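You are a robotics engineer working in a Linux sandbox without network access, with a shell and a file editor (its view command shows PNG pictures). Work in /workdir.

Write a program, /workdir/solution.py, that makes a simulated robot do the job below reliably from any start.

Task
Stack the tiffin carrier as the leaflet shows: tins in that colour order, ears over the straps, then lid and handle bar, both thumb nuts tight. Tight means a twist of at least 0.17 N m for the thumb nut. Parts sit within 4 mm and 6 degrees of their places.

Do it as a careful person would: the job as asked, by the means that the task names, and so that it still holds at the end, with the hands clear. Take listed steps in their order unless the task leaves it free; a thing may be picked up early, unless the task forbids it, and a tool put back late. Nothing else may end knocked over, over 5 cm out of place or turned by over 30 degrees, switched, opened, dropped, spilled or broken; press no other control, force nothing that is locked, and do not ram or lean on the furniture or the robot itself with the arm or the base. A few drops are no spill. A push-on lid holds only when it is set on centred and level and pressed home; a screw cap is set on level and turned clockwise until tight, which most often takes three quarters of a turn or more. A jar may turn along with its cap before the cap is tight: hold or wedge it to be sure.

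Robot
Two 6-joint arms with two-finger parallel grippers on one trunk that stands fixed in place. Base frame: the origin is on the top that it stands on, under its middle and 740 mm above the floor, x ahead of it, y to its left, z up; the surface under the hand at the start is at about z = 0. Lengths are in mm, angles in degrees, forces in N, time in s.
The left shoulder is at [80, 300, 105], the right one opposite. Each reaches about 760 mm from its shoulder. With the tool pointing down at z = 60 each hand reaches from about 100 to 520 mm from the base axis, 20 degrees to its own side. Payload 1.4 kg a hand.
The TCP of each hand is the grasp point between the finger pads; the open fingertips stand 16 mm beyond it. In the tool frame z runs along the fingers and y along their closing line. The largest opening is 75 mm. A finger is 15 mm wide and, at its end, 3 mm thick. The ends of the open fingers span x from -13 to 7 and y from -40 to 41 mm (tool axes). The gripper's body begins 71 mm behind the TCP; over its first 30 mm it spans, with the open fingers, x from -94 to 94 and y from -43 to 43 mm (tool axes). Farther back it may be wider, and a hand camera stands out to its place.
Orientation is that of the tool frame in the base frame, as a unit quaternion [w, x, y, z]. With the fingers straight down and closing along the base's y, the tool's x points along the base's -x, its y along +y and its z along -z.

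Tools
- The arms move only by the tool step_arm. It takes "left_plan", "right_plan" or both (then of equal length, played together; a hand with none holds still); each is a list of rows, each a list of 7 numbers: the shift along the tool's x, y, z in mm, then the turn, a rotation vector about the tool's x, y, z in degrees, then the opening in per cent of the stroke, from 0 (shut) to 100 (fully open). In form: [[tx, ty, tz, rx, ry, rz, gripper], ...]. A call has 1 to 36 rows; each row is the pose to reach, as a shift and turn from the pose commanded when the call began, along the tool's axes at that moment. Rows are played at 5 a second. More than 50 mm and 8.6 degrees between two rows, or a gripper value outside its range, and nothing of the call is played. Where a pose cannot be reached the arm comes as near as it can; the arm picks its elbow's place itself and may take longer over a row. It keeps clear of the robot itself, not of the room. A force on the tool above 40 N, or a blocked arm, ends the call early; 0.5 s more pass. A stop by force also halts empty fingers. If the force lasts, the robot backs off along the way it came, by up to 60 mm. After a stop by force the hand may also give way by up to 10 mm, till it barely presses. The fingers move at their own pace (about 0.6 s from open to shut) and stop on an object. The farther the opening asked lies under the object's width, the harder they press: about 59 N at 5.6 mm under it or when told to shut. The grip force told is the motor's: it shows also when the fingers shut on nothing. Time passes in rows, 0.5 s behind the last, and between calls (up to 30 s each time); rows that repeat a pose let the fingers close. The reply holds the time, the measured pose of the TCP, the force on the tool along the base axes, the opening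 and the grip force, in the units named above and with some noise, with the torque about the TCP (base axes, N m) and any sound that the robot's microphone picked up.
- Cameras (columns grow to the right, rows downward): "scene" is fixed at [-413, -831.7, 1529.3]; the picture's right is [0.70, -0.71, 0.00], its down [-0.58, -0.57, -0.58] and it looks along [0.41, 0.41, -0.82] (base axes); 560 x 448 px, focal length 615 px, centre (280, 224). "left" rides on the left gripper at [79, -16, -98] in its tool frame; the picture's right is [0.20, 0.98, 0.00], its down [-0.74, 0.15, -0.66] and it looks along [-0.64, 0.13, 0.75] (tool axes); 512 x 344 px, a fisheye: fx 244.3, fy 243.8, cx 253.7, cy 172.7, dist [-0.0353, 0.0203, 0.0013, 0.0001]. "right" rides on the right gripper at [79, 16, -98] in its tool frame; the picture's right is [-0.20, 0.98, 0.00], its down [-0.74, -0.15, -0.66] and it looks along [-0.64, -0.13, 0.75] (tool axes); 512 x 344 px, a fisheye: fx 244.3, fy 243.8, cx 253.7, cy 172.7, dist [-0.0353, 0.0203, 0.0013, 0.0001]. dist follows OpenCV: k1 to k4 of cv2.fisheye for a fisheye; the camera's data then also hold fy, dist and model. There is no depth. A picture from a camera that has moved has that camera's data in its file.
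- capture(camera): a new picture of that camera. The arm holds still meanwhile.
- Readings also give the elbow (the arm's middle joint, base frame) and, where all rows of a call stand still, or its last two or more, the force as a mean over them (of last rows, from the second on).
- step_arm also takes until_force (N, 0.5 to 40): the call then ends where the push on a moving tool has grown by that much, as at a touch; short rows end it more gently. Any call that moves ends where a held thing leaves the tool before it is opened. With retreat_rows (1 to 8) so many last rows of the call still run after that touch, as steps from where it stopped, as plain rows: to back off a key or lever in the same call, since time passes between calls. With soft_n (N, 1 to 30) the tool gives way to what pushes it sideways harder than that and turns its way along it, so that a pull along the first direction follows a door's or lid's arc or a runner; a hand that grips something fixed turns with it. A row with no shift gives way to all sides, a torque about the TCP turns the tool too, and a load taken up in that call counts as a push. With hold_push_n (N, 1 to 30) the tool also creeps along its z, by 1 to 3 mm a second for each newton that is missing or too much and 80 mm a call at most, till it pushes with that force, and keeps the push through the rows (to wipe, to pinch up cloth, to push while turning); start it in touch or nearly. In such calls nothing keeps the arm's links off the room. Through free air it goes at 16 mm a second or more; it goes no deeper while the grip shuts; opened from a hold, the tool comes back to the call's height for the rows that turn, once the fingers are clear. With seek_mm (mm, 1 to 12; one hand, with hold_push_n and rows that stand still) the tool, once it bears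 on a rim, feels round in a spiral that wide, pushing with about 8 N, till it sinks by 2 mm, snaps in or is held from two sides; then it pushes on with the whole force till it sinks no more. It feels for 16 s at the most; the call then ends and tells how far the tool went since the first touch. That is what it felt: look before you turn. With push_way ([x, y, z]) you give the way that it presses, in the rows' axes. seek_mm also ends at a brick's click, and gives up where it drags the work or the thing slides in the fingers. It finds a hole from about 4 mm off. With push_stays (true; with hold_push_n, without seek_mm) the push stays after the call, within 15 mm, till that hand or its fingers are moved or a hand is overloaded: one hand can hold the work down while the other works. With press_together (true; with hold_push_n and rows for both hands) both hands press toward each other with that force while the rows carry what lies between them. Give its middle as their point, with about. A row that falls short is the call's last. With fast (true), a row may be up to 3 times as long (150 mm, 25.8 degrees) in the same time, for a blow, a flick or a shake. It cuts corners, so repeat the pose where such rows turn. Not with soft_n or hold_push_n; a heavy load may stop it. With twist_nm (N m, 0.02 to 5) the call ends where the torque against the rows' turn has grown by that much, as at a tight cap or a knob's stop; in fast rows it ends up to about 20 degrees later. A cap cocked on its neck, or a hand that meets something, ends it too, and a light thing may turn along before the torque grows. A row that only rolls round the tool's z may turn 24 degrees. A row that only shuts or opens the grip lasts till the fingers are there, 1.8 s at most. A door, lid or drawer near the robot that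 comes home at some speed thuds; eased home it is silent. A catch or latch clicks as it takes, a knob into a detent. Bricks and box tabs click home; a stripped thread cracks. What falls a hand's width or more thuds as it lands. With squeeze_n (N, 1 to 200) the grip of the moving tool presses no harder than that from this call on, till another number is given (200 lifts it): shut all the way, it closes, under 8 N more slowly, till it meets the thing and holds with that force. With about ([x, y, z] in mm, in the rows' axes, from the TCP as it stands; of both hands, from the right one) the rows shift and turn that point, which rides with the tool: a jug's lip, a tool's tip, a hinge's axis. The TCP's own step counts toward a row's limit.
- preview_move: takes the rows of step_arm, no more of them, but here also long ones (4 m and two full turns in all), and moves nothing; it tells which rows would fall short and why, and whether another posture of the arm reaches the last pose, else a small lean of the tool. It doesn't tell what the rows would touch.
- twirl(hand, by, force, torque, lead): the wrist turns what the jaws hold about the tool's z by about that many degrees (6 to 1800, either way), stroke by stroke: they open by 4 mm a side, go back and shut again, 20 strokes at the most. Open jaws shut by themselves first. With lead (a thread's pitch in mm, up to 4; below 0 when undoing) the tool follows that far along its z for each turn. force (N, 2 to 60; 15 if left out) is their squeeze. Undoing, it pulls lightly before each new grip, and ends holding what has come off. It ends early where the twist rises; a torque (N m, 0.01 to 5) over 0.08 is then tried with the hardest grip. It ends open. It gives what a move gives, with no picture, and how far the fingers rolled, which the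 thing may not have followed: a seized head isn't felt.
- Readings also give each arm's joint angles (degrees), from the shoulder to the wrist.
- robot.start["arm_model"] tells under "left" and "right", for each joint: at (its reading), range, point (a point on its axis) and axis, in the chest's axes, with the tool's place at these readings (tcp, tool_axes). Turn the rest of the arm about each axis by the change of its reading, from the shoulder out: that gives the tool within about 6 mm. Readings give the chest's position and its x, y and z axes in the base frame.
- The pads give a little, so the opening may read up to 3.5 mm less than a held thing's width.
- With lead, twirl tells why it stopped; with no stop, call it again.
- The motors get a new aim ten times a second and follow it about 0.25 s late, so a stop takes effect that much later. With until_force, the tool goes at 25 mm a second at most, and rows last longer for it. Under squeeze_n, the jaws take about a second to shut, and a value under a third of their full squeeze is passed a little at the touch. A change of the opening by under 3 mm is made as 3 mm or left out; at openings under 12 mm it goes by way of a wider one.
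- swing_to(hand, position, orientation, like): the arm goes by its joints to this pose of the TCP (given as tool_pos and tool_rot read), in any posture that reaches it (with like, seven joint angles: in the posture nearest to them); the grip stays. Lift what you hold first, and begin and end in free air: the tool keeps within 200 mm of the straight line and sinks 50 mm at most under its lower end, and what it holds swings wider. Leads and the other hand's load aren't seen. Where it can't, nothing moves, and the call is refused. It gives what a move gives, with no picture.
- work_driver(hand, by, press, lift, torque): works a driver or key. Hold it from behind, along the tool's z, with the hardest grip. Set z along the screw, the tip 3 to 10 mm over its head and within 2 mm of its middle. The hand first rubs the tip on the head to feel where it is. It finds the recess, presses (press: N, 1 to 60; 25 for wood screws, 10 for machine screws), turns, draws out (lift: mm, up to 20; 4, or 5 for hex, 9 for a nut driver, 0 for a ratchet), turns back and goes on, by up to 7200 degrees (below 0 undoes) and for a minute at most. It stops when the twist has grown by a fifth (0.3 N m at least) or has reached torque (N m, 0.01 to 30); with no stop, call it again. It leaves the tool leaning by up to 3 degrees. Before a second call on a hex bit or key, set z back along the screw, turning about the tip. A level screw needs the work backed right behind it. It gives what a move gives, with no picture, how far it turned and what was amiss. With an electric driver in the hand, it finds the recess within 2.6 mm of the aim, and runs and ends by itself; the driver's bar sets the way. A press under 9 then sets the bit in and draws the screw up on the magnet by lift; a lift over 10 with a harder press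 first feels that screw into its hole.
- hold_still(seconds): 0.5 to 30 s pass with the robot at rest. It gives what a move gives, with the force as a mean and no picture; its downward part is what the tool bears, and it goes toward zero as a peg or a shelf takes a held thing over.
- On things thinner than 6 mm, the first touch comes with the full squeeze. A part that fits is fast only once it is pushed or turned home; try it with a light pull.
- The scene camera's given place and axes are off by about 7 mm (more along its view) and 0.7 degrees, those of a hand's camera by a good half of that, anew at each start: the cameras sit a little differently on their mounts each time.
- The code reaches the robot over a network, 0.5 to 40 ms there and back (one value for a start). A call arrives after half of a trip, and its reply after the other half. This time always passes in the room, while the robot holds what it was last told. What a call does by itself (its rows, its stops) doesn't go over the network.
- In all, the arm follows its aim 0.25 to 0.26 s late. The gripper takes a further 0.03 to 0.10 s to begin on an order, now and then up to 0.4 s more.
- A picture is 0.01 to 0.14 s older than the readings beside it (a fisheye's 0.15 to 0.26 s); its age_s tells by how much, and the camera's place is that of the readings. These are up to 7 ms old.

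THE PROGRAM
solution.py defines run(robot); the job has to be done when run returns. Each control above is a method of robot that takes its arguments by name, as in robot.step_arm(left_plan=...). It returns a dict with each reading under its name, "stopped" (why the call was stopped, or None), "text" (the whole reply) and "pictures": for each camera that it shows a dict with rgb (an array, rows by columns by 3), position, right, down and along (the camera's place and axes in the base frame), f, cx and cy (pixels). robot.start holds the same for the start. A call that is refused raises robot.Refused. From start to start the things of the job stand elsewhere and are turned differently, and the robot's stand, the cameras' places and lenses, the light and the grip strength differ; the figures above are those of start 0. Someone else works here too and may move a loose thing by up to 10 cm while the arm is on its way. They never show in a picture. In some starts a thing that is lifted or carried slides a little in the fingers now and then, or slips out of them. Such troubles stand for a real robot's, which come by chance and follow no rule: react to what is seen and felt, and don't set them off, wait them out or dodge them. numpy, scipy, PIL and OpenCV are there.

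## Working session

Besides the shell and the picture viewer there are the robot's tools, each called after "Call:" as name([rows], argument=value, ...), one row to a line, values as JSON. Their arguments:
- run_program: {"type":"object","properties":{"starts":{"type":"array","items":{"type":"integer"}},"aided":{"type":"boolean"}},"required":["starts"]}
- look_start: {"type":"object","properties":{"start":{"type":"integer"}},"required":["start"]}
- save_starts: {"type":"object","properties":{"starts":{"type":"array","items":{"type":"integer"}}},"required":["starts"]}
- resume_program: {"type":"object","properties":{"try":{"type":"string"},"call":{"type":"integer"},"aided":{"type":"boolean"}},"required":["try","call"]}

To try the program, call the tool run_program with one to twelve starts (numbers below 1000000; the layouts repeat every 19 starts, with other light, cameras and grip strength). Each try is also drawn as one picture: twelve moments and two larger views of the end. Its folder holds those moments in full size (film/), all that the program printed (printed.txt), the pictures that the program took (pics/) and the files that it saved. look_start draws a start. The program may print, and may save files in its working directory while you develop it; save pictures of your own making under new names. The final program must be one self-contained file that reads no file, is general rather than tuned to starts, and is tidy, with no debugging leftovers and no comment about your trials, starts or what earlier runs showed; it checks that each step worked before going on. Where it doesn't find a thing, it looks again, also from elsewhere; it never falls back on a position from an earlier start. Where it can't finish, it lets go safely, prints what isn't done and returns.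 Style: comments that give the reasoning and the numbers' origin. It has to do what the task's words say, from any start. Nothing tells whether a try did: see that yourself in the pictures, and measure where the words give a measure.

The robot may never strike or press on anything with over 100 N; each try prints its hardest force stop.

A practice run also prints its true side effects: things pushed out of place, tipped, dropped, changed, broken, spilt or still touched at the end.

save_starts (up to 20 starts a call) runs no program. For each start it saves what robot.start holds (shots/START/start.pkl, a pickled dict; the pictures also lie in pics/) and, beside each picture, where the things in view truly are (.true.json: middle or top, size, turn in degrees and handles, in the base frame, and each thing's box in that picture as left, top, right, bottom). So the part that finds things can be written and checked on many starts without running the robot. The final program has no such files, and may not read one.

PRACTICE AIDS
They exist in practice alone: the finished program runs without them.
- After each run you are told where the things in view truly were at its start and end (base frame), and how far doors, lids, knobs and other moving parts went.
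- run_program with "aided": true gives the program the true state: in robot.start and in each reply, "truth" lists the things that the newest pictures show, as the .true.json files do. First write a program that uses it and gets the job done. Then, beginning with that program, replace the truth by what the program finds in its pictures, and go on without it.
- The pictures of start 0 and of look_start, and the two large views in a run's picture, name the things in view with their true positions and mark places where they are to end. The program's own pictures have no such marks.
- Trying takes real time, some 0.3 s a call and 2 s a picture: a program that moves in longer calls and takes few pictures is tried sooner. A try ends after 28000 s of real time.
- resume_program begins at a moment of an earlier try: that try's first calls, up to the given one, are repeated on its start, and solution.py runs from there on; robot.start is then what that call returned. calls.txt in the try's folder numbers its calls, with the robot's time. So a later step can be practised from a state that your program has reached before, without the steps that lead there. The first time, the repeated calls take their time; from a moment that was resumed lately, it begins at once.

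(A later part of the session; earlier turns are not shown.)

```bash
cd /workdir && cat src/f_world.py src/g_plan.py
```

```text
# ---------------------------------------------------------------- what is where

NUDGED = spread_of(0.7, 0.05, 0.05, 0.5)  # how far a touch may shift the frame, which stands loose


class Part(Body):
    """A part of the job. It lies on the table, is held (parent: an arm) or is stacked (parent: the frame)."""

    def __init__(self, name, shape):
        super().__init__(None, None)
        self.name, self.shape = name, shape
        self.last_seen = np.array([340.0, 0.0, 0.0])  # where a search begins: at first, the middle of the table
        self.tints = {}  # colours seen so far, by swatch
        self.credit = 0  # rises with each sighting and falls with each miss; below zero its place is forgotten

    def place(self):
        if self.T is None:
            raise Setback("the %s isn't where it was" % self.name)
        return super().place()

    def whereabouts(self):
        return self.last_seen if self.T is None else self.middle()

    def hue(self, swatch=0):
        """Its colour's direction away from grey, which paper and enamel share under any light."""
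        colour = np.median(self.tints.get(swatch, [0 * UP]), axis=0)
        return unit(colour - colour.mean())


class World:
    """One Kalman filter over the poses of all parts and the errors of both arms and cameras.

    The readings are degrees off, but the same parts seen from several postures show by how much.
    """

    def __init__(self, robot):
        right, left = self.arms = [Arm(robot, "right"), Arm(robot, "left")]
        right.other, left.other = left, right
        self.frame, self.lid, self.bar = Part("frame", FRAME), Part("lid", LID), Part("handle bar", BAR)
        self.tins = [Part("tin", TIN) for _ in range(3)]
        self.nuts = [Part("thumb nut", NUT) for _ in range(2)]
        self.leaflet = Part("leaflet", LEAFLET)
        self.parts = [*self.tins, self.lid, self.frame, self.leaflet, self.bar, *self.nuts]
        self.settling, self.view, self.seen = True, None, {}
        self.failed = []  # dev
        doubts = {part: np.zeros(6) for part in self.parts}
        for arm in self.arms:
            doubts[arm.parent] = [6, 6, 6, 1, 1, 0.5]
            doubts[arm] = np.r_[Arm.OFFSET, 0.7 * Arm.BEND, Arm.PLAY]
            doubts[arm.camera] = [2.5, 2.5, 6, 0.3, 0.3, 0.3]
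        self.bodies, first = list(doubts), 0
        for body, doubt in doubts.items():
            body.at, first = slice(first, first + len(doubt)), first + len(doubt)
        self.spread = np.diag(np.concatenate(list(doubts.values())) ** 2)

    def known(self):
        return [part for part in self.parts if part.T is not None]

    def solids(self, without=()):
        return [solid.moved(part.place()) for part in self.known() if part not in without for solid in part.shape.solids]

    def stack(self):
        return [part for part in self.parts if self.frame in (part, part.parent)]

    def in_frame(self, part):
        """Whether a part is between the straps, be it stacked or fallen there."""
        frame = self.frame
        return (frame.T is not None and part is not frame
                and apart(part.middle(), frame.middle()) < FRAME.DISC and part.middle()[2] < FRAME.STUD_TOP)

    def shows_stack(self, seen):
        """A nut doesn't count, as the carrier may have swung about it."""
        return any(part in seen and part.shape is not NUT for part in self.stack())

    # ---- the filter

    def forget(self, part):
        part.last_seen, part.parent, part.T = part.whereabouts(), None, None
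        self.spread[part.at], self.spread[:, part.at] = 0, 0

    def assume(self, part, T, spread, parent=None):
        """Start anew on a part: it lies about at T."""
        self.forget(part)
        part.parent, part.T, part.credit = parent, T, 0
        self.loosen(part, spread)

    def hand_over(self, part, parent, spread):
        """From now on the part moves with this parent; spread is how far the change of hold may shift it."""
        change = np.eye(len(self.spread))
        change[part.at] = self.relation(parent, part)
        self.spread = change @ self.spread @ change.T
        part.parent, part.T = parent, part.place() if parent is None else inv(parent.place()) @ part.place()
        self.loosen(part, spread)
        for arm in self.arms:
            arm.held = next((part for part in self.parts if part.parent is arm), None)

    def loosen(self, part, spread):
        self.spread[part.at, part.at] += spread

    def shake(self, arm):
        """The joints' play is new after a move: the base joint's after half a degree, the others' later."""
        kept = np.exp(-arm.travelled / [0.5, 10, 10, 10, 3, 3] - 0.1)
        at = np.arange(arm.at.stop - 6, arm.at.stop)
        self.spread[at] *= kept[:, None]
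        self.spread[:, at] *= kept
        self.spread[at, at] += (1 - kept ** 2) * Arm.PLAY ** 2
        arm.play, arm.travelled = arm.play * kept, np.zeros(6)

    def relation(self, body, part):
        """How each unknown nudges the part as seen from the body."""
        slopes = np.zeros((6, len(self.spread)))
        for link, sign in ((part, 1), (body, -1)):
            while link is not None:
                slopes[:, link.at] += sign * link.twists()
                link = link.parent
        return carry(inv(part.place())) @ slopes

    def doubt(self, body, part):
        slopes = self.relation(body, part)
        return slopes @ self.spread @ slopes.T

    def fuse(self, arm, view, part, sighting):
        """Take a sighting into account. False, and nothing changes, if it is too far from what was expected."""
        seen = inv(view.T) @ sighting.T
        # Blur and shading shift neighbouring samples alike, so an outline is worth about 15 independent ones.
        weight = sighting.weight * min(1, 15 / sighting.found.sum())
        total, doubt = np.zeros(len(self.spread)), self.doubt(arm.camera, part)
        # A big correction is only as good as its straight-line estimate: to about a twentieth.
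        floor = spread_of(0.08, 0.08, 0.05, 0.05) + 0.002 * doubt
        if part.shape is NUT:
            # A third of a pixel in its size is 2 % of its range; and in the hand, each look repeats that error.
            vague = apply(inv(seen), 0 * UP) * (0.3 if part is arm.held else 0.02)
            floor[:3, :3] += np.outer(vague, vague)
            # On its stud it is seen from the side, where its top's two edges run together and belie its tilt.
            floor += spread_of(0, 0, 3 * (part.parent is self.frame), 0)
        for turn in range(3):
            slopes = self.relation(arm.camera, part)
            miss = gap(part.place(), arm.camera.place() @ seen) + sighting.pull + slopes @ total
            trust = np.linalg.solve(np.eye(6) + weight @ (slopes @ self.spread @ slopes.T + floor), weight)
            # Chance passes 35 with six unknowns about once in 200000 times.
            if turn == 0: sighting.surprise = miss @ trust @ miss  # dev
            if turn == 0 and miss @ trust @ miss > 35:
                return False
            gain = self.spread @ slopes.T @ trust
            step, total = gain @ miss - total, gain @ miss
            for body in self.bodies:
                if step[body.at].any():
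                    body.correct(step[body.at])
        self.spread -= gain @ slopes @ self.spread
        self.spread = (self.spread + self.spread.T) / 2
        view.T = arm.camera.place()
        return True

    # ---- looking

    def rough(self, arm):
        """Whether a joint's offset is still unknown to a degree or more."""
        return self.spread[arm.at, arm.at].diagonal().max() > 1

    def look(self, arm):
        """Take a picture and bring everything in it up to date. Returns the sightings by part."""
        view, seen, missed = arm.picture(), {}, []
        self.shake(arm)
        view.T, eye, hulls = arm.camera.place(), arm.camera.middle(), arm.other.hulls()
        # The dark rims and the green lid are found from far off their expected place, and so help with the rest.
        for part in sorted(self.known(), key=lambda p: (not p.shape.bold, np.linalg.norm(p.middle() - eye))):
            shape = part.shape
            if np.linalg.norm(part.middle() - eye) > shape.sight or (self.rough(arm) and not shape.bold):
                continue
            blockers = self.solids([part]) + [hull for hull in hulls if hull.hides(eye, part.middle(), 150)]
            on_stud = shape is NUT and part.parent is self.frame
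            lenient = on_stud or part.parent in self.arms
            sighting = fit_near(view, shape, part.place(), self.doubt(arm.camera, part), blockers, lenient)
            if sighting is None:
                continue
            if shape is TIN and part.parent is not self.frame and TIN.ears(sighting) < 3:
                # Its ears don't show where they should. Chance gives a wrong turn up to 5 samples.
                turned = work_out(view, TIN, sighting.T, blockers)
                if TIN.ears(turned) > 6:
                    sighting = turned
                    sighting.align(part.place(), TIN)
            enough = 0.85 if on_stud and not shape.likely(view, sighting) else shape.enough * (1 - 0.2 * lenient)
            if sighting.share > enough and self.accept(arm, view, part, sighting, seen):
                continue
            self.failed.append((part, sighting))  # dev
            if part.parent is None and sighting.count >= shape.plenty:
                missed.append(part)
        for shape in (TIN, LID, FRAME, LEAFLET, BAR, NUT):
            wanted = [part for part in self.parts if part.shape is shape and (part.T is None or part in missed)]
            if wanted and (shape.bold or not self.rough(arm)):
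                self.search(arm, view, wanted, seen)
        for part in set(missed) - set(seen):
            part.credit -= 1
            # The frame is searched by its disc, so it couldn't be found anew with a part on that.
            if part.credit < 0 and not (part is self.frame and any(map(self.in_frame, self.known()))):
                self.forget(part)
        self.view, self.seen = view, seen
        return seen

    def accept(self, arm, view, part, sighting, seen):
        """Fuse a sighting; where it doesn't suit the part's last place, the part has moved, or the frame with it."""
        miss, before = gap(part.place(), sighting.T), self.spread.copy()
        way, turn = np.linalg.norm(miss[:3]), abs(miss[5])
        mover = self.frame if part.parent is self.frame else part
        if mover is arm.held or mover.shape is NUT:
            moved = spread_of(2 + way, 2 + way, 5 + way, 3 + turn)
        else:
            moved = spread_of(2 + way, *((0, 0) if mover.shape.grounded else (way / 5, way / 10)), 2 + way + turn)
        for loose in (0, 1):
            self.loosen(mover, loose * moved)
            self.loosen(part, loose * spread_of(0.5, 0.5, 0.3, 0.3))
            if self.fuse(arm, view, part, sighting):
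                seen[part] = sighting
                sighting.moved = loose  # dev
                part.credit = min(part.credit + 1, 3)
                self.sample_colours(view, part)
                return True
        self.spread = before
        return False

    def sample_colours(self, view, part):
        T, eye = part.place(), view.T[:3, 3]
        for index, points in enumerate(part.shape.swatches(apply(inv(T), eye))):
            for solid in self.solids([part]):
                points = points[~solid.hides(eye, apply(T, points), 3)]
            for colour in view.patch(T, points):
                part.tints.setdefault(index, []).append(colour)

    def search(self, arm, view, wanted, seen):
        """Search the whole picture for parts of one shape that are unknown or not where they were."""
        shape, eye = wanted[0].shape, view.T[:3, 3]
        middle = eye + 170 * unit(view.T[:3, 2] * [1, 1, 0])
        if shape is LEAFLET:
            peaks = leaflet_peaks(view)
        elif shape is NUT:
            peaks = brass_peaks(view)
        else:
            # Until the arm's errors are known, the table may seem to lie 25 mm higher or lower.
            levels = (-20, 5, 30) if self.rough(arm) else (0,) if shape.grounded else (BOARD,)
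            peaks = distinct([peak for level in levels for peak in outline_peaks(view, shape, level, middle, 260, 8)], 8)
        for score, T in peaks:
            others = [part for part in self.known() if part not in wanted]
            blockers = self.solids(wanted)
            if score < 0.25 or np.linalg.norm(T[:3, 3] - eye) > shape.sight:
                continue
            if any(part.shape is shape and apart(part.middle(), T[:3, 3]) < shape.room for part in others):
                continue
            sighting = work_out(view, shape, T, blockers)
            if sighting.count < shape.plenty or sighting.share < shape.enough + 0.1 or not shape.likely(view, sighting):
                continue
            part = min(wanted, key=lambda p: min(apart(p.whereabouts(), sighting.T[:3, 3]), 130 + (p.T is not None)))
            if part.T is not None and apart(part.middle(), sighting.T[:3, 3]) > 130:
                continue
            self.adopt(arm, view, part, sighting, seen)
            wanted = [other for other in wanted if other is not part]
            if not wanted:
                return

    def adopt(self, arm, view, part, sighting, seen):
        """Take a sighting from a search as this part."""
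        if part.T is not None and part.shape is not NUT:
            # It may be where it was, and the camera elsewhere than thought.
            sighting.align(part.place(), part.shape)
            if self.accept(arm, view, part, sighting, seen):
                return
        (x, y, _), yaw = sighting.T[:3, 3], heading(sighting.T[:3, 0])
        if part.shape.grounded:
            self.assume(part, upright([x, y, 0], yaw), spread_of(60, 0.5, 0.1, 20))
        elif self.settling and part.shape.bold:
            # That the first parts seen stand level on their boards is what tells which way is up.
            self.assume(part, upright([x, y, BOARD], yaw), spread_of(60, 3, 0.1, 20))
        else:
            self.assume(part, sighting.T, spread_of(8, 8, 20, 0.1 if part.shape.round else 20))
        part.tints = {}
        self.accept(arm, view, part, sighting, seen)

    def search_stack(self):
        """Search the last picture for the loaded frame: its top part tells where it is, the rest how it is turned."""
        view, frame, stack = self.view, self.frame, self.stack()
        top = max(stack, key=lambda part: (part.shape.bold, part.middle()[2]))

        def match(T):
            frame.T = T
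            return sum((view.rate(*in_view(view, part.shape, part.place(), self.solids([part])), 2.0) - 0.3).sum()
                       for part in stack)

        for _, T in outline_peaks(view, top.shape, top.middle()[2], top.middle(), 130, 3):
            sighting = Sighting(view, top.shape, T, spread_of(10, 2, 1, 0.1), (), (8, 5, 3, 2))
            if sighting.share > 0.5 and top.shape.likely(view, sighting):
                moved = shifted(frame.T, (sighting.T[:3, 3] - top.middle()) * LEVEL)
                frame.T = max(moved @ upright(0 * UP, np.arange(-90, 90, 2.0)), key=match)
                return self.loosen(frame, spread_of(4, 0.5, 0.1, 6))


# ---------------------------------------------------------------- planning

# The camera mast between the arms, which leans back, and the wall right behind the leaflet's stand.
FIXTURES = [drum(55, 0, 200), drum(70, 200, 600, -70), Solid([1670, 0, 0], [1000] * 3)]
# An arm's foot, 72 by 200 mm, is in the way all over its plate; 20 mm more allow for the readings' error.
FOOT = block(-56, 56, 122, 0, 70)
# All that the two tall things may take up, as long as they haven't been seen.
UNSEEN = {"frame": block(130, 900, 900, 0, 180),
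          "leaflet": block(0, LEAFLET.HIGH, 900, -100, 0).moved(upright([465, 0, 0]) @ LEAFLET.SHEET)}


class Planner:
    """Finds postures and ways for the arms that keep clear of everything known."""

    def __init__(self, world):
        self.world, self.free_left = world, 490.0

    def side_wall(self):
        """The table stands in a corner. Its left wall is half a metre off at least, and a hand's length past any part."""
        lying = [part.middle()[1] + 170 for part in self.world.known() if part.parent is None]
        self.free_left = max([self.free_left, *lying])
        return Solid([0, self.free_left + 1000, 0], [1000] * 3)

    def room(self, arm, q, opening=None, without=(), floor=BOARD):
        """The least distance (mm) from the arm and what it holds to anything else, for each of the postures q."""
        centres, radii = arm.balls(q, arm.width if opening is None else opening)
        hand, links = slice(None, -Arm.LINK_BALLS), slice(-6, None)
        own = np.linalg.norm(centres[:, hand, None] - centres[:, None, links], axis=-1)
        least = (own - radii[hand, None] - radii[links]).min((1, 2)) + 10
        for foot in (FOOT.moved(each.parent.T) for each in self.world.arms):
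            least = np.minimum(least, (foot.distance(centres[:, hand]) - radii[hand]).min(1))
        centres, radii = centres[:, :-3], radii[:-3]
        # The fingertips and the load have to come nearer to the table than anything else.
        low = radii < 3
        if arm.held and arm.held not in without:
            load = arm.held.shape.balls
            centres = np.concatenate([centres, apply(arm.place(q) @ arm.held.T, load[:, :3])], 1)
            radii, low = np.r_[radii, load[:, 3]], np.r_[low, np.ones(len(load))]
        free = centres[..., 2] - floor + 12 * low
        unseen = [UNSEEN[part.name] for part in self.world.parts if part.T is None and part.name in UNSEEN]
        for solid in self.world.solids([arm.held, *without]) + FIXTURES + unseen + [self.side_wall()]:
            free = np.minimum(free, solid.distance(centres))
        middles, sizes = arm.other.balls(np.array(arm.other.reserved or [arm.other.q]), arm.other.width)
        for size in set(np.ceil(sizes / 6) * 6):
            balls = KDTree(middles[:, np.ceil(sizes / 6) * 6 == size].reshape(-1, 3))
            free = np.minimum(free, balls.query(centres, distance_upper_bound=size + 100)[0] - size - 12)
        return np.minimum(least, (free - radii).min(1))

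    def route(self, arm, goal, opening):
        """Postures, one a row, of a curve to the goal that rises as far as it has to."""
        def room(q):
            # The fingers open or close on the way. Cloth and other things that aren't part of the job are up to 60 mm high.
            return np.min([self.room(arm, q, width, floor=60) for width in {None, opening}], axis=0)

        ends = np.array([arm.q, goal])
        rises = [np.linalg.pinv(arm.chain.jacobian(q)[:3]) @ UP for q in ends]
        s, at_ends = np.linspace(0, 1, 41)[:, None], room(ends)
        for attempt, height in enumerate([0, 40, 90, 160, 250, 350] + list(CHANCE.uniform(30, 400, 60))):
            pulls = ends + height * np.array(rises) * (CHANCE.uniform(0.2, 1.2, (2, 1)) if attempt > 5 else 1)
            via = pulls.mean(0) + (CHANCE.normal(0, 30, 6) if attempt > 5 else 0)
            corners = (ends[0], pulls[0], via, pulls[1], ends[1])
            path = sum(k * s ** i * (1 - s) ** (4 - i) * q for i, (k, q) in enumerate(zip((1, 4, 6, 4, 1), corners)))
            if arm.chain.margin(path).min() < min(2, arm.chain.margin(ends).min() - 0.01):
                continue
            poses = arm.chain.forward(path)
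            steps = gap(poses[:-1], poses[1:])
            shift, turn = np.linalg.norm(steps[:, :3], axis=1), np.linalg.norm(steps[:, 3:], axis=1)
            gone = np.r_[0, np.cumsum(shift)]
            needed = np.minimum(np.minimum(at_ends[0] + 0.15 * gone, at_ends[1] + 0.15 * (gone[-1] - gone)), 22) - 2
            if (room(path) >= needed).all():
                # Rows of 40 mm or 7.5 degrees, shorter at both ends so that nothing is jerked.
                effort = np.r_[0, np.cumsum(np.maximum(shift / 40, turn / 7.5))]
                rows = np.arange(int(effort[-1]) + 3)
                pace = np.cumsum(np.minimum(0.35 + 0.4 * np.minimum(rows, rows[::-1]), 1))
                return np.array([np.interp(pace / pace[-1] * effort[-1], effort, joint) for joint in path.T]).T
        return None

    def travel(self, arm, goal, opening=None, detour=True):
        """Move through free air to a posture; if there is no direct way, by way of the arm's parking place."""
        path = self.route(arm, goal, opening)
        if path is None and detour:
            self.park(arm)
            path = self.route(arm, goal, opening)
        if path is None:
            raise Setback("there is no clear way for the %s arm" % arm.hand)
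        arm.follow(path, opening=opening)

    def park(self, arm):
        """High up and turned outward, where the other arm has the table to itself."""
        outward = 15 if arm.hand == "left" else -40
        goal = arm.posture(pose(tool_axes(outward, 45), arm.chain.base + 270 * flat(outward) + 300 * UP))
        if np.abs(goal - arm.q).max() > 10:
            self.travel(arm, goal, detour=False)

    def vantages(self, arm, points, near, far, steepness=35.0, without=()):
        """Postures, with open fingers, from which the camera sees all these points; and the camera's places."""
        count, points = 12000, np.atleast_2d(points)
        axes = tool_axes(*CHANCE.uniform([-180, -35, -35], [180, 60, 35], (count, 3)).T)
        # The line of sight in the camera's frame: within 25 degrees of the middle, on the side away from the hand.
        rays = unit(np.c_[CHANCE.uniform([-0.45, -0.45], [0.45, 0.1], (count, 2)), np.ones(count)])
        ahead = apply(arm.camera.T, rays * CHANCE.uniform(near, far, (count, 1)))
        tools = pose(axes, points.mean(0) - (axes @ ahead[..., None])[..., 0])
        q, cameras = arm.posture(tools), tools @ arm.camera.T
        eyes = cameras[:, :3, 3]
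        good = (arm.chain.margin(q) > 4) & (np.abs(q[:, 4]) < 60) & (np.abs(q[:, 0]) < 100)
        good &= unit(eyes - points.mean(0))[:, 2] > np.sin(np.radians(steepness))
        good &= arm.lens.shows(arm.lens.pixels(apply(inv(cameras), points))).all(1)
        good[np.flatnonzero(good)[1500:]] = False
        for solid in self.world.solids(without) + arm.other.hulls():
            for point in points[::1 + len(points) // 12]:
                # What encloses a point, such as a tin that it lies in, speaks against no place in particular.
                good[good] = ~solid.hides(point, eyes[good], 0) | solid.hides(point, point, 0)
        good[np.flatnonzero(good)[500:]] = False
        if good.any():
            good[good] = self.room(arm, q[good], OPEN, floor=40) > 22
        return q[good], eyes[good]

    def view(self, arm, points, near, far, earlier=(), across=40, **options):
        """Go to where the camera sees these points, if it can be so many degrees across the earlier views, and look."""
        middle = np.atleast_2d(points).mean(0)
        for widened in (1, 1.35, 1.8):
            q, eyes = self.vantages(arm, points, near, widened * far, **options)
            alike = np.abs(unit(eyes - middle) @ unit(np.reshape(earlier, (-1, 3)) - middle).T).max(1, initial=0)
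            novelty = np.minimum(np.degrees(np.arccos(np.minimum(alike, 1))), across)
            for goal in q[np.argsort(np.abs(q - arm.q).max(1) - 8 * novelty)[:6]]:
                path = self.route(arm, goal, OPEN)
                if path is not None:
                    arm.follow(path, opening=OPEN)
                    return self.world.look(arm)
        say("NO VANTAGE", arm.hand, middle, len(q))  # dev
        return {}

    def hidden(self, arm, point, tools, solids):
        """For each of the tool's poses, whether this point is behind these solids or outside the hand's picture."""
        cameras = tools @ arm.camera.T
        outside = ~arm.lens.shows(arm.lens.pixels(apply(inv(cameras), [point])))[:, 0]
        return np.any([outside] + [solid.hides(point, cameras[:, :3, 3], 0) for solid in solids], axis=0)

    def behind_handle(self, arm, point, tools):
        """For each of the tool's poses, whether the handle would hide a nut at this point from the hand's camera."""
        eyes, bar = (tools @ arm.camera.T)[:, :3, 3], self.world.bar.place()
        return np.any([solid.moved(bar).hides(point, eyes, NUT.RIM + 2) for solid in BAR.solids[1:]], axis=0)

    def best(self, arm, stations, cost, opening, without):
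        """The index of the best of many plans, or None. Each station holds one tool pose for each plan."""
        q = arm.posture(np.array(stations))
        margin = arm.chain.margin(q).min(0)
        # Near a joint's limit nothing is left to correct with, and with the wrist far over the joints line up.
        merit = np.minimum(margin, 12) - cost - np.nan_to_num(np.abs(q[..., 4]).max(0) / 25) ** 2
        able = np.flatnonzero((margin > 4) & np.isfinite(cost))
        able = able[np.argsort(-merit[able])]
        for batch in np.array_split(able, 1 + len(able) // 250) if len(able) else ():
            room = np.min([self.room(arm, station[batch], opening, without) for station in q], axis=0)
            if room.max() > 3:
                chosen = np.argmax(np.where(room > 3, merit[batch] + 1.5 * np.minimum(room, 12), -np.inf))
                say("best", arm.hand[0], len(able), "room %.1f margin %.1f cost %.1f" % (room[chosen], margin[batch[chosen]], cost[batch[chosen]]), q[-1, batch[chosen]].round())  # dev
                return batch[chosen]
        return None
```

```bash
cd /workdir && cat src/h_hand.py src/i_nut.py
```

```text
# ---------------------------------------------------------------- taking and setting down

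LIFT = 45.0  # a part is approached from, and lifted to, this height above its place
FINGERTIP = np.array([1.0, 0.0, 12.0])  # where small things are held, in the tool frame


def holds(shape, count, any_lean=False):
    """Random ways to hold a part, as tool poses in its frame, and how awkward each is.

    The fingers close level, and may lean about their closing line. At 22 degrees their tapered ends point straight
    down; beyond -25 the gripper and beyond 45 the camera comes down to the table.
    """
    yaw, side = CHANCE.uniform(-180, 180, count), np.zeros(count)
    lean = CHANCE.uniform(*((-180, 180) if any_lean else (-20, 45)), count)
    half_turn = CHANCE.choice([0, 180], count)
    if shape is TIN:
        # By its wall, 40 degrees or more from the ears: it is wider than the hand opens.
        around = CHANCE.uniform(40, 140, count) * CHANCE.choice(BOTH, count)
        yaw, on_pad, on_part = around + 90 + half_turn, [-2, 0, -1], spin(2, around) @ [TIN.RIM, 0, TIN.RIM_Z]
    elif shape is BAR:
        yaw, side, on_pad, on_part = half_turn, CHANCE.uniform(-30, 30, count), [0, 0, 5], BAR.GRIP_Z * UP
    else:
        on_pad, on_part = FINGERTIP, NUT.MIDDLE if shape is NUT else (LID.KNOB_TOP - 4.5) * UP
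    axes = tool_axes(yaw, lean, side)
    return pose(axes, on_part - axes @ on_pad), ((lean - 22) / 12) ** 2 + (side / 10) ** 2


class Handling(Planner):
    """Finding, taking and setting down loose parts."""

    def __init__(self, world):
        super().__init__(world)
        self.level_spots = []

    def alone(self, arm):
        self.park(arm.other)
        return arm

    def nearer(self, point):
        """The nearer arm, unless only the other one's hand is empty."""
        return min(self.world.arms, key=lambda arm: (bool(arm.held), apart(arm.chain.base, point)))

    def find(self, part):
        """Look over the table, outward from where it last was, until the part is known."""
        spots = np.mgrid[140:560:40, -520:460:40, 10:11].reshape(3, -1).T.astype(float)
        for solid in self.world.solids():
            spots = spots[solid.distance(spots + 20 * UP) > 5]
        # A part that has been seen before can't have gone far.
        worth, eyes = np.exp(-apart(spots, part.last_seen) / (400 if self.world.settling else 150)), []
        far = min(340, 0.75 * part.shape.sight)
        for _ in range(20):
            if part.T is not None:
                return
            middle = spots[np.argmax((apart(spots[:, None], spots) < 90) @ worth)]
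            self.view(self.alone(self.nearer(middle)), middle, 0.7 * far, far, eyes[-2:], steepness=45, without=self.world.parts)
            view = self.world.view
            eyes.append(view.T[:3, 3])
            shown = view.shows(view.project(spots)) & (np.linalg.norm(spots - eyes[-1], axis=1) < 0.9 * part.shape.sight)
            for solid in self.world.solids():
                shown &= ~solid.hides(eyes[-1], spots, 0)
            worth *= np.where(shown, 0.3, 1) * np.where(apart(spots, middle) < 90, 0.6, 1)
        if part.T is None:
            raise Setback("the %s is nowhere to be seen" % part.name)

    def find_frame(self):
        """See the frame and what is stacked on it, wherever it has been pushed."""
        world, eyes = self.world, []
        for attempt in range(8):
            self.find(world.frame)
            world.loosen(world.frame, (2 + 2 * attempt) ** 2 * NUDGED)
            arm, top = self.alone(self.nearer(world.frame.middle())), max(part.middle()[2] for part in world.stack())
            seen = self.view(arm, world.frame.middle() + (top + 20) * UP, 230, 320, eyes[-2:], without=world.parts)
            eyes.append(arm.camera.middle())
            if any(part in seen for part in world.stack() if not (part.shape.bold or part.shape.round)):
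                return
            if len(world.stack()) > 1:
                world.search_stack()
        raise Setback("the frame is nowhere to be seen")

    def examine(self, part):
        """Look at a loose part from close by until two looks from different sides agree on how it lies."""
        eyes, agreed = [], 0
        for _ in range(8):
            self.find(part)
            before, arm = part.place(), self.alone(self.nearer(part.middle()))
            seen = self.view(arm, apply(before, part.shape.balls[:, :3]), *part.shape.close, eyes[-2:], without=[part])
            eyes.append(arm.camera.middle())
            same = part in seen and tilt(inv(before) @ part.place()) < 8 and apart(part.middle(), before[:3, 3]) < 4
            agreed = agreed + 1 if same else int(part in seen)
            if agreed >= 2:
                return
        raise Setback("it isn't clear how the %s lies" % part.name)

    def lift_for(self, part):
        """How far a part has to rise straight up to be free; in the frame, past the studs."""
        return max(LIFT, self.world.in_frame(part) * (FRAME.STUD_TOP + 5 - part.middle()[2]))

    def plan_hold(self, arm, part, uses=()):
        """A hold by which this arm can take the part and bring it to each of `uses`, and the turn to give it there."""
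        any_lean = part.shape is NUT and not uses
        count = 15000 if any_lean else 6000
        tools, cost = holds(part.shape, count, any_lean)
        turns = upright(0 * UP, CHANCE.uniform(0, 360, count) if part.shape.round else CHANCE.choice([0, 180], count))
        taken = part.place() @ tools
        stations = [taken, raised(taken, self.lift_for(part))] + [use @ turns @ tools for use in uses]
        if part.shape is TIN and uses:
            # The camera should see a stud come up under an ear.
            for depth in (10, 25, 45, 70):
                under = [np.array([s * SPAN, 0, TIN.EAR_FOOT - depth]) for s in BOTH]
                cost += 2 * np.all([self.hidden(arm, point, tools, TIN.solids) for point in under], axis=0)
        if part.shape is NUT:
            # Both fingers have to come equally near to the table, however it lies.
            cost += (taken[:, 2, 1] / 0.04) ** 2
            if uses:
                cost[self.behind_handle(arm, uses[0][:3, 3], stations[2])] = np.inf
        index = self.best(arm, stations, cost, part.shape.width + 20, [part])
        return None if index is None else (tools[index], turns[index])

    def take(self, arm, part, uses=()):
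        """Pick up a part. Returns the turn about its axis with which it can be brought to `uses`."""
        world, width = self.world, part.shape.width
        for _ in range(4):
            plan, before = self.plan_hold(arm, part, uses), part.place()
            if plan is None:
                raise Setback("the %s hand can't take the %s where it lies" % (arm.hand, part.name))
            hold, turn = plan
            self.travel(arm, arm.posture(raised(before @ hold, LIFT)), width + 20)
            # Someone may have moved it while the arm was on its way.
            if part not in world.look(arm):
                world.forget(part)
                raise Setback("the %s isn't where it was" % part.name)
            moved = gap(before, part.place())
            if np.linalg.norm(moved[:3]) < 6 and np.linalg.norm(moved[3:]) < 8:
                break
        else:
            raise Setback("the %s doesn't lie still" % part.name)
        goal = part.place() @ hold
        arm.glide(raised(goal, 3))
        arm.settle(goal, 1.2 if part.shape.round else 2.0)
        arm.grip(0, squeeze_n=200)
        say("closed", part.name, arm.width, arm.reply[arm.hand + "_finger_force"], gap(goal, arm.place()))  # dev
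        if arm.grips(part.shape):
            world.hand_over(part, arm, spread_of(1.5, 1, 2, 0 if part.shape.round else 3))
            was = part.T  # dev
            if self.lift(arm):
                say("in hand", gap(was, part.T), np.sqrt(world.doubt(arm, part).diagonal()), "sag", arm.sag)  # dev
                if not part.shape.round and abs(heading((hold @ part.T)[:3, 0])) > 20:
                    raise Setback("the %s isn't held as planned" % part.name)
                return turn
            arm.glide(raised(goal, 1))
        self.let_go(arm, None, width)
        raise Setback("the %s didn't come along" % part.name)

    def lift(self, arm):
        """Raise the held part clear. Returns whether it is then seen in the hand."""
        part, low, caged = arm.held, arm.place(), self.world.in_frame(arm.held)
        if caged and part.shape is TIN and self.sees_load(arm):
            # A tilted tin jams between the straps: level it about its ears first.
            ears = TIN.EAR_FOOT * UP
            level = upright(apply(part.place(), ears) - ears, heading(part.place()[:3, 0])) @ inv(part.T)
            if arm.can_glide(level):
                arm.glide(level, free=False)
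        arm.rise(self.lift_for(part), free=not caged)
        seen = self.sees_load(arm)
        # The motors tell about 4 N for a tin, and 11 N or more with the carrier hanging on it.
        if caged and not self.world.shows_stack(self.world.seen) and arm.feels("contact_force")[2] < -7.5:
            arm.glide(low, free=False)
            self.let_go(arm, None, part.shape.width)
            raise Setback("the %s is jammed in the frame" % part.name)
        return seen

    def sees_load(self, arm):
        """Look at the held part, which may have slid between the pads or swung about their closing line."""
        slid = carry(inv(arm.held.T)) * [4, 1, 4, 3, 12, 3]
        for spread in (spread_of(0.2, 0.2, 0.2, 0.1), slid @ slid.T):
            self.world.loosen(arm.held, spread)
            if arm.held in self.world.look(arm):
                return True
        return False

    def let_go(self, arm, parent, width):
        """Open just enough, and rise clear."""
        arm.grip(width + 14)
        if arm.held:
            self.world.hand_over(arm.held, parent, spread_of(1.5, 1.5, 2, 1))
        arm.sag = np.zeros(6)
        arm.rise(35)

    def set_down(self, arm):
        """Stand the held part where a tin stood, as the board is level there; if it can be, in both arms' reach."""
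        part, count, solids = arm.held, 12000, self.world.solids([arm.held])
        spots = CHANCE.choice(self.level_spots, count)
        # A nut that was taken tipped over can't be brought quite upright. From under 28 degrees it falls on its hub;
        # from up to 110 it stays on its rim, to be taken once more.
        tip = CHANCE.uniform(-110, 110, count) * (part.shape is NUT)
        rights_itself, sine, cosine = np.abs(tip) < 28, np.abs(np.sin(np.radians(tip))), np.cos(np.radians(tip))
        height = np.max([r * sine - z * cosine for r, z in ((NUT.HUB, 0), (NUT.RIM, NUT.FOOT), (NUT.RIM, NUT.TOP))], axis=0)
        axes = spin(2, CHANCE.uniform(0, 360, count)) @ rot(np.outer(tip, unit(part.T[1, :3] * LEVEL)))
        places = pose(axes, spots + np.outer(height, UP))
        tools = places @ inv(part.T)
        cost = np.abs(tip) + 100 * ~rights_itself + np.max([apart(spots, each.chain.base) for each in self.world.arms], 0) / 3
        cost[np.min([solid.distance(spots + 12 * UP) for solid in solids], axis=0) < 30] = np.inf
        index = self.best(arm, [raised(tools, 2), raised(tools, LIFT)], cost, arm.width + 14, ())
        if index is None:
            raise Setback("there is no place to set the %s down" % part.name)
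        self.travel(arm, arm.posture(raised(tools[index], LIFT)))
        self.sees_load(arm)
        goal = places[index] @ inv(part.T)
        arm.glide(raised(goal, 6))
        arm.glide(raised(goal, -1.5), 3, free=False)
        self.let_go(arm, None, part.shape.width)
        say("set down", spots[index], tip[index])  # dev
        rests = upright(spots[index], heading(axes[index][:, 0])) if rights_itself[index] else places[index]
        self.world.assume(part, rests, spread_of(3, 1, 1, 3))
        if part not in self.world.look(arm) or tilt(part.place()) > 5:
            self.examine(part)

    def recover(self):
        """After a setback: get both hands clear and empty, and learn what became of what they held."""
        world = self.world
        for arm in world.arms:
            part, arm.reserved = arm.held, []
            arm.note(arm.robot.hold_still(seconds=1.0))
            if part and arm.grips(part.shape):
                self.lift(arm)
            elif part:
                self.let_go(arm, None, part.shape.width)
                world.loosen(part, spread_of(5, 5, 10, 5))
                if part not in world.look(arm):
                    world.forget(part)
            elif self.room(arm, arm.q[None])[0] < 15:
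                self.let_go(arm, None, min(arm.width, NUT.width))
        try:
            if world.frame.T is None or not world.shows_stack(world.seen):
                self.find_frame()
        finally:
            for arm in world.arms:
                if arm.held:
                    self.set_down(self.alone(arm))


# ---------------------------------------------------------------- turning a thumb nut

TIGHT = 0.17   # N m, as the task asks
NARROW = 14.0  # the least opening that the fingers go to directly


class Turner:
    """One hand at work on a nut that is on its stud.

    At this height the wrist can't point the fingers straight down, so rolling them would wrench the nut. Instead
    the leaning hand swings round the stud's axis, as a spanner would.
    """
    CLEAR = NUT.width + 12  # the opening between strokes
    LAST_STROKE = 30.0

    def __init__(self, hands, arm, nut):
        self.hands, self.world, self.arm, self.nut = hands, hands.world, hands.alone(arm), nut
        self.lean = None

    def grip_at(self, yaw):
        """Tool poses that hold the nut, a little above its middle so that the fingertips clear the bar."""
        axes = tool_axes(yaw, self.lean)
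        return pose(axes, self.nut.middle() + NUT.MIDDLE + UP - axes @ FINGERTIP)

    def in_sight(self, yaws):
        return ~self.hands.behind_handle(self.arm, self.nut.middle(), self.grip_at(yaws))

    def strokes(self):
        """The leans and headings of the clockwise strokes that the hand has room for, the longest first."""
        arm, plans = self.arm, []
        yaws = heading(self.nut.middle() - arm.chain.base) + np.arange(67.5, -68, -7.5)
        for self.lean in range(16, 58, 3):
            q = arm.posture(raised(self.grip_at(yaws), 4))
            able = arm.chain.margin(q) > 4
            if able.any():
                able[able] = self.hands.room(arm, q[able], self.CLEAR, [self.nut]) > 4
            for stretch in np.split(np.arange(len(yaws)), np.flatnonzero(np.diff(able)) + 1):
                # The nut is looked at before each stroke.
                stretch = stretch[np.cumsum(able[stretch] & self.in_sight(yaws[stretch])) > 0]
                if len(stretch) and np.ptp(yaws[stretch]) > self.LAST_STROKE:
                    plans.append((self.lean, yaws[stretch]))
        return sorted(plans, key=lambda plan: abs(plan[0] - 22) / 6 - len(plan[1]))

    def reach(self, yaw):
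        """Bring the open fingers down round the nut. Returns whether more of the carrier showed from above."""
        self.hands.travel(self.arm, self.arm.posture(self.arm.above(self.grip_at(yaw), 35)), self.CLEAR)
        shown = self.look(nut_only=True)
        self.arm.glide(raised(self.grip_at(yaw), 3))
        self.arm.settle(self.grip_at(yaw), 2)
        return shown

    def look(self, nut_only=False):
        """Find the nut anew. Returns whether more of the carrier showed, which a stroke may swing about the nut."""
        world, swung, found = self.world, carry(upright(self.nut.T[:3, 3]))[:, 5], False
        for shift, turn in ((1, 0.5), (4, 5), (10, 25)):
            world.loosen(world.frame, shift ** 2 * NUDGED + turn ** 2 * np.outer(swung, swung))
            world.loosen(self.nut, shift * spread_of(0.1, 0.5, 0.2, 0))
            found |= self.nut in world.look(self.arm)
            if found and (nut_only or world.shows_stack(world.seen)):
                break
        if not found:
            world.forget(self.nut)
            raise Setback("the thumb nut isn't to be seen on its stud")
        return world.shows_stack(world.seen)

    def measure(self, yaw):
        """With the open fingers round the nut: how high it stands above its seat, and the carrier's heading."""
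        if not self.look():
            # From so near, too little of the carrier may be in the picture.
            self.arm.rise(20)
            if not self.reach(yaw):
                raise Setback("the carrier isn't where it was")
        return self.nut.T[2, 3] - NUT_SEAT, heading(self.world.frame.T[:3, 0])

    def swing(self, end, sink=0.0, **options):
        ahead = wrap(heading(self.arm.place()[:3, 1]) - 90 - end)
        yaws = end + np.linspace(ahead, 0, 2 + int(abs(ahead) / 7.6))[1:]
        self.arm.follow(self.arm.posture(raised(self.grip_at(yaws), -sink)), free=False, **options)

    def run_down(self):
        """Turn the nut until it is home, with a grip so light that it slips rather than drag the carrier round."""
        arm, plans = self.arm, self.strokes()
        if not plans:
            raise Setback("the %s hand has no room to turn the thumb nut" % arm.hand)
        self.lean, yaws = plans[0]
        say("stroke", self.lean, np.ptp(yaws))  # dev
        self.reach(yaws[0])
        # The height is seen to 0.1 mm, so it is compared over as many strokes as make a turn.
        states, span = [self.measure(yaws[0])], int(np.ceil(360 / np.ptp(yaws)))
        for _ in range(int(2 * span * THREAD / PITCH)):
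            arm.grip(0, squeeze_n=8)
            try:
                # Aiming a little lower bears on the nut lightly, which starts and follows the thread.
                self.swing(yaws[-1], 1.0, twist_nm=TIGHT / 2)
                stiff = False
            except Halted:
                stiff = True
            arm.grip(self.CLEAR)
            self.swing(yaws[0])
            states.append(self.measure(yaws[0]))
            heights, headings = np.transpose(states)
            say("nut height %.2f%s" % (heights[-1], "S" * stiff), self.nut.T[:2, 3], gap(arm.place(), self.grip_at(yaws[0]))[:3]); nut_truth()  # dev
            dragged = abs(wrap(headings[-1] - headings[-2])) > 4
            level = len(heights) > span and heights[-1 - span] - heights[-1] < PITCH / 3
            if heights[-1] < 1.5 and (stiff or dragged or level):
                return arm.rise(35)
            if abs(wrap(headings[-1] - headings[0])) > 20:
                break
        raise Setback("the thumb nut doesn't run down its stud")

    def plan_steadying(self):
        """Where to begin the last strokes, and a pose in which the other hand bears on the lid meanwhile; or None."""
        arm, helper, count = self.arm, self.arm.other, 6000
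        yaw, lean, roll, around = CHANCE.uniform([-180, 10, -90, 0], [180, 80, 90, 360], (count, 4)).T
        axes = tool_axes(yaw, lean) @ spin(2, roll)
        corners = apply(pose(axes), [corner for corner in np.vstack(finger_hulls(NARROW)) if corner[2] > 0])
        lowest = corners[np.arange(count), np.argmin(corners[..., 2], axis=1)]
        tools = pose(axes, self.world.lid.middle() + spin(2, around) @ LID.SHOULDER - lowest)
        for self.lean, yaws in self.strokes()[::2]:
            starts = yaws[(yaws > yaws[-1] + self.LAST_STROKE - 1) & self.in_sight(yaws)]
            # The hand leans back from where it looks, so the more it faces the helper, the more room that has.
            for first in sorted(starts, key=lambda yaw: flat(yaw) @ (self.nut.middle() - helper.chain.base))[::3]:
                stroke = self.grip_at(first - np.linspace(0, self.LAST_STROKE, 3))
                arm.reserved = list(arm.posture(np.array([arm.above(stroke[0], 35), *stroke])))
                # Steep fingers can press harder.
                index = self.hands.best(helper, [raised(tools, 14), raised(tools, 40)], lean / 8 + (roll / 60) ** 2, NARROW, ())
                arm.reserved = []
                if index is not None:
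                    return first, tools[index]
        return None

    def steady(self, helper, tool):
        """Bear on the lid: under its own weight alone, the carrier turns along from about 0.2 N m."""
        frame = self.world.frame
        on_frame = inv(frame.place()) @ tool
        self.hands.travel(self.hands.alone(helper), helper.posture(raised(tool, 40)), NARROW)
        self.world.loosen(frame, NUDGED)
        if not self.world.shows_stack(self.world.look(helper)):
            raise Setback("the carrier isn't where it was")
        tool = frame.place() @ on_frame
        helper.glide(raised(tool, 3))
        helper.settle(raised(tool, 1), 2)
        helper.press(-9 * UP)
        feel(helper, "press"); say(helper.middle() - tool[:3, 3], "lean", 180 - tilt(tool))  # dev
        if np.linalg.norm(helper.middle() - tool[:3, 3]) > 20:
            raise Setback("the %s hand doesn't bear on the lid" % helper.hand)

    def twists(self, first):
        """Make a last stroke in steps of 2 degrees, telling after each the twist (N m) about the nut's axis."""
        arm = self.arm
        for yaw in first - np.arange(2, self.LAST_STROKE + 1, 2):
            arm.follow(arm.posture(self.grip_at([yaw])), free=False)
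            lever = (arm.middle() - self.nut.middle()) / 1000
            yield (arm.feels("torque") + np.cross(lever, arm.feels("contact_force")))[2]

    def wrench(self, first, friction, enough):
        """One stroke with the hardest grip, which ends when the twist is enough. Returns the most that it came to."""
        felt, top = [0.0] * 4, 0.0
        self.arm.settle(self.grip_at(first), 1.2)
        self.arm.grip(0, squeeze_n=200)
        for twist in self.twists(first):
            # Under load, single readings stray by up to 0.2 N m.
            felt.append(twist - friction)
            top = max(top, np.median(felt[-5:]))
            if top > enough:
                break
        say("twist", np.array(felt[4:]), "friction %.2f" % friction)  # dev
        self.arm.grip(self.CLEAR)
        return top

    def tighten(self, first, tool):
        """Turn the nut with the hardest grip, while the other hand steadies the carrier, until the twist is enough."""
        arm, helper = self.arm, self.arm.other
        self.steady(helper, tool)
        self.reach(first)
        # The motors tell their own friction as twist, too: a stroke with open fingers shows how much.
        friction, twist, stood = np.percentile(list(self.twists(first)), 75), 0.0, heading(self.world.frame.T[:3, 0])
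        # That friction may differ by 0.07 N m under load; twice as much is aimed for, if the carrier stands for it.
        sure, ample = TIGHT + 0.07, TIGHT + 0.14
        for strokes in range(24):
            self.swing(first)
            turned = abs(wrap(self.measure(first)[1] - stood))
            nut_truth(); say("turned %.1f" % turned)  # dev
            # One stroke's readings alone aren't trusted. A carrier that has turned along takes no more.
            if (strokes > 1 and twist > (sure if turned > 5 else ample)) or turned > 12:
                break
            twist = max(twist, self.wrench(first, friction, ample))
        helper.glide(raised(helper.place(), 30), free=False)
        arm.rise(35)
        self.hands.park(arm)
        if twist < sure:
            raise Setback("the thumb nut doesn't get tight")
```

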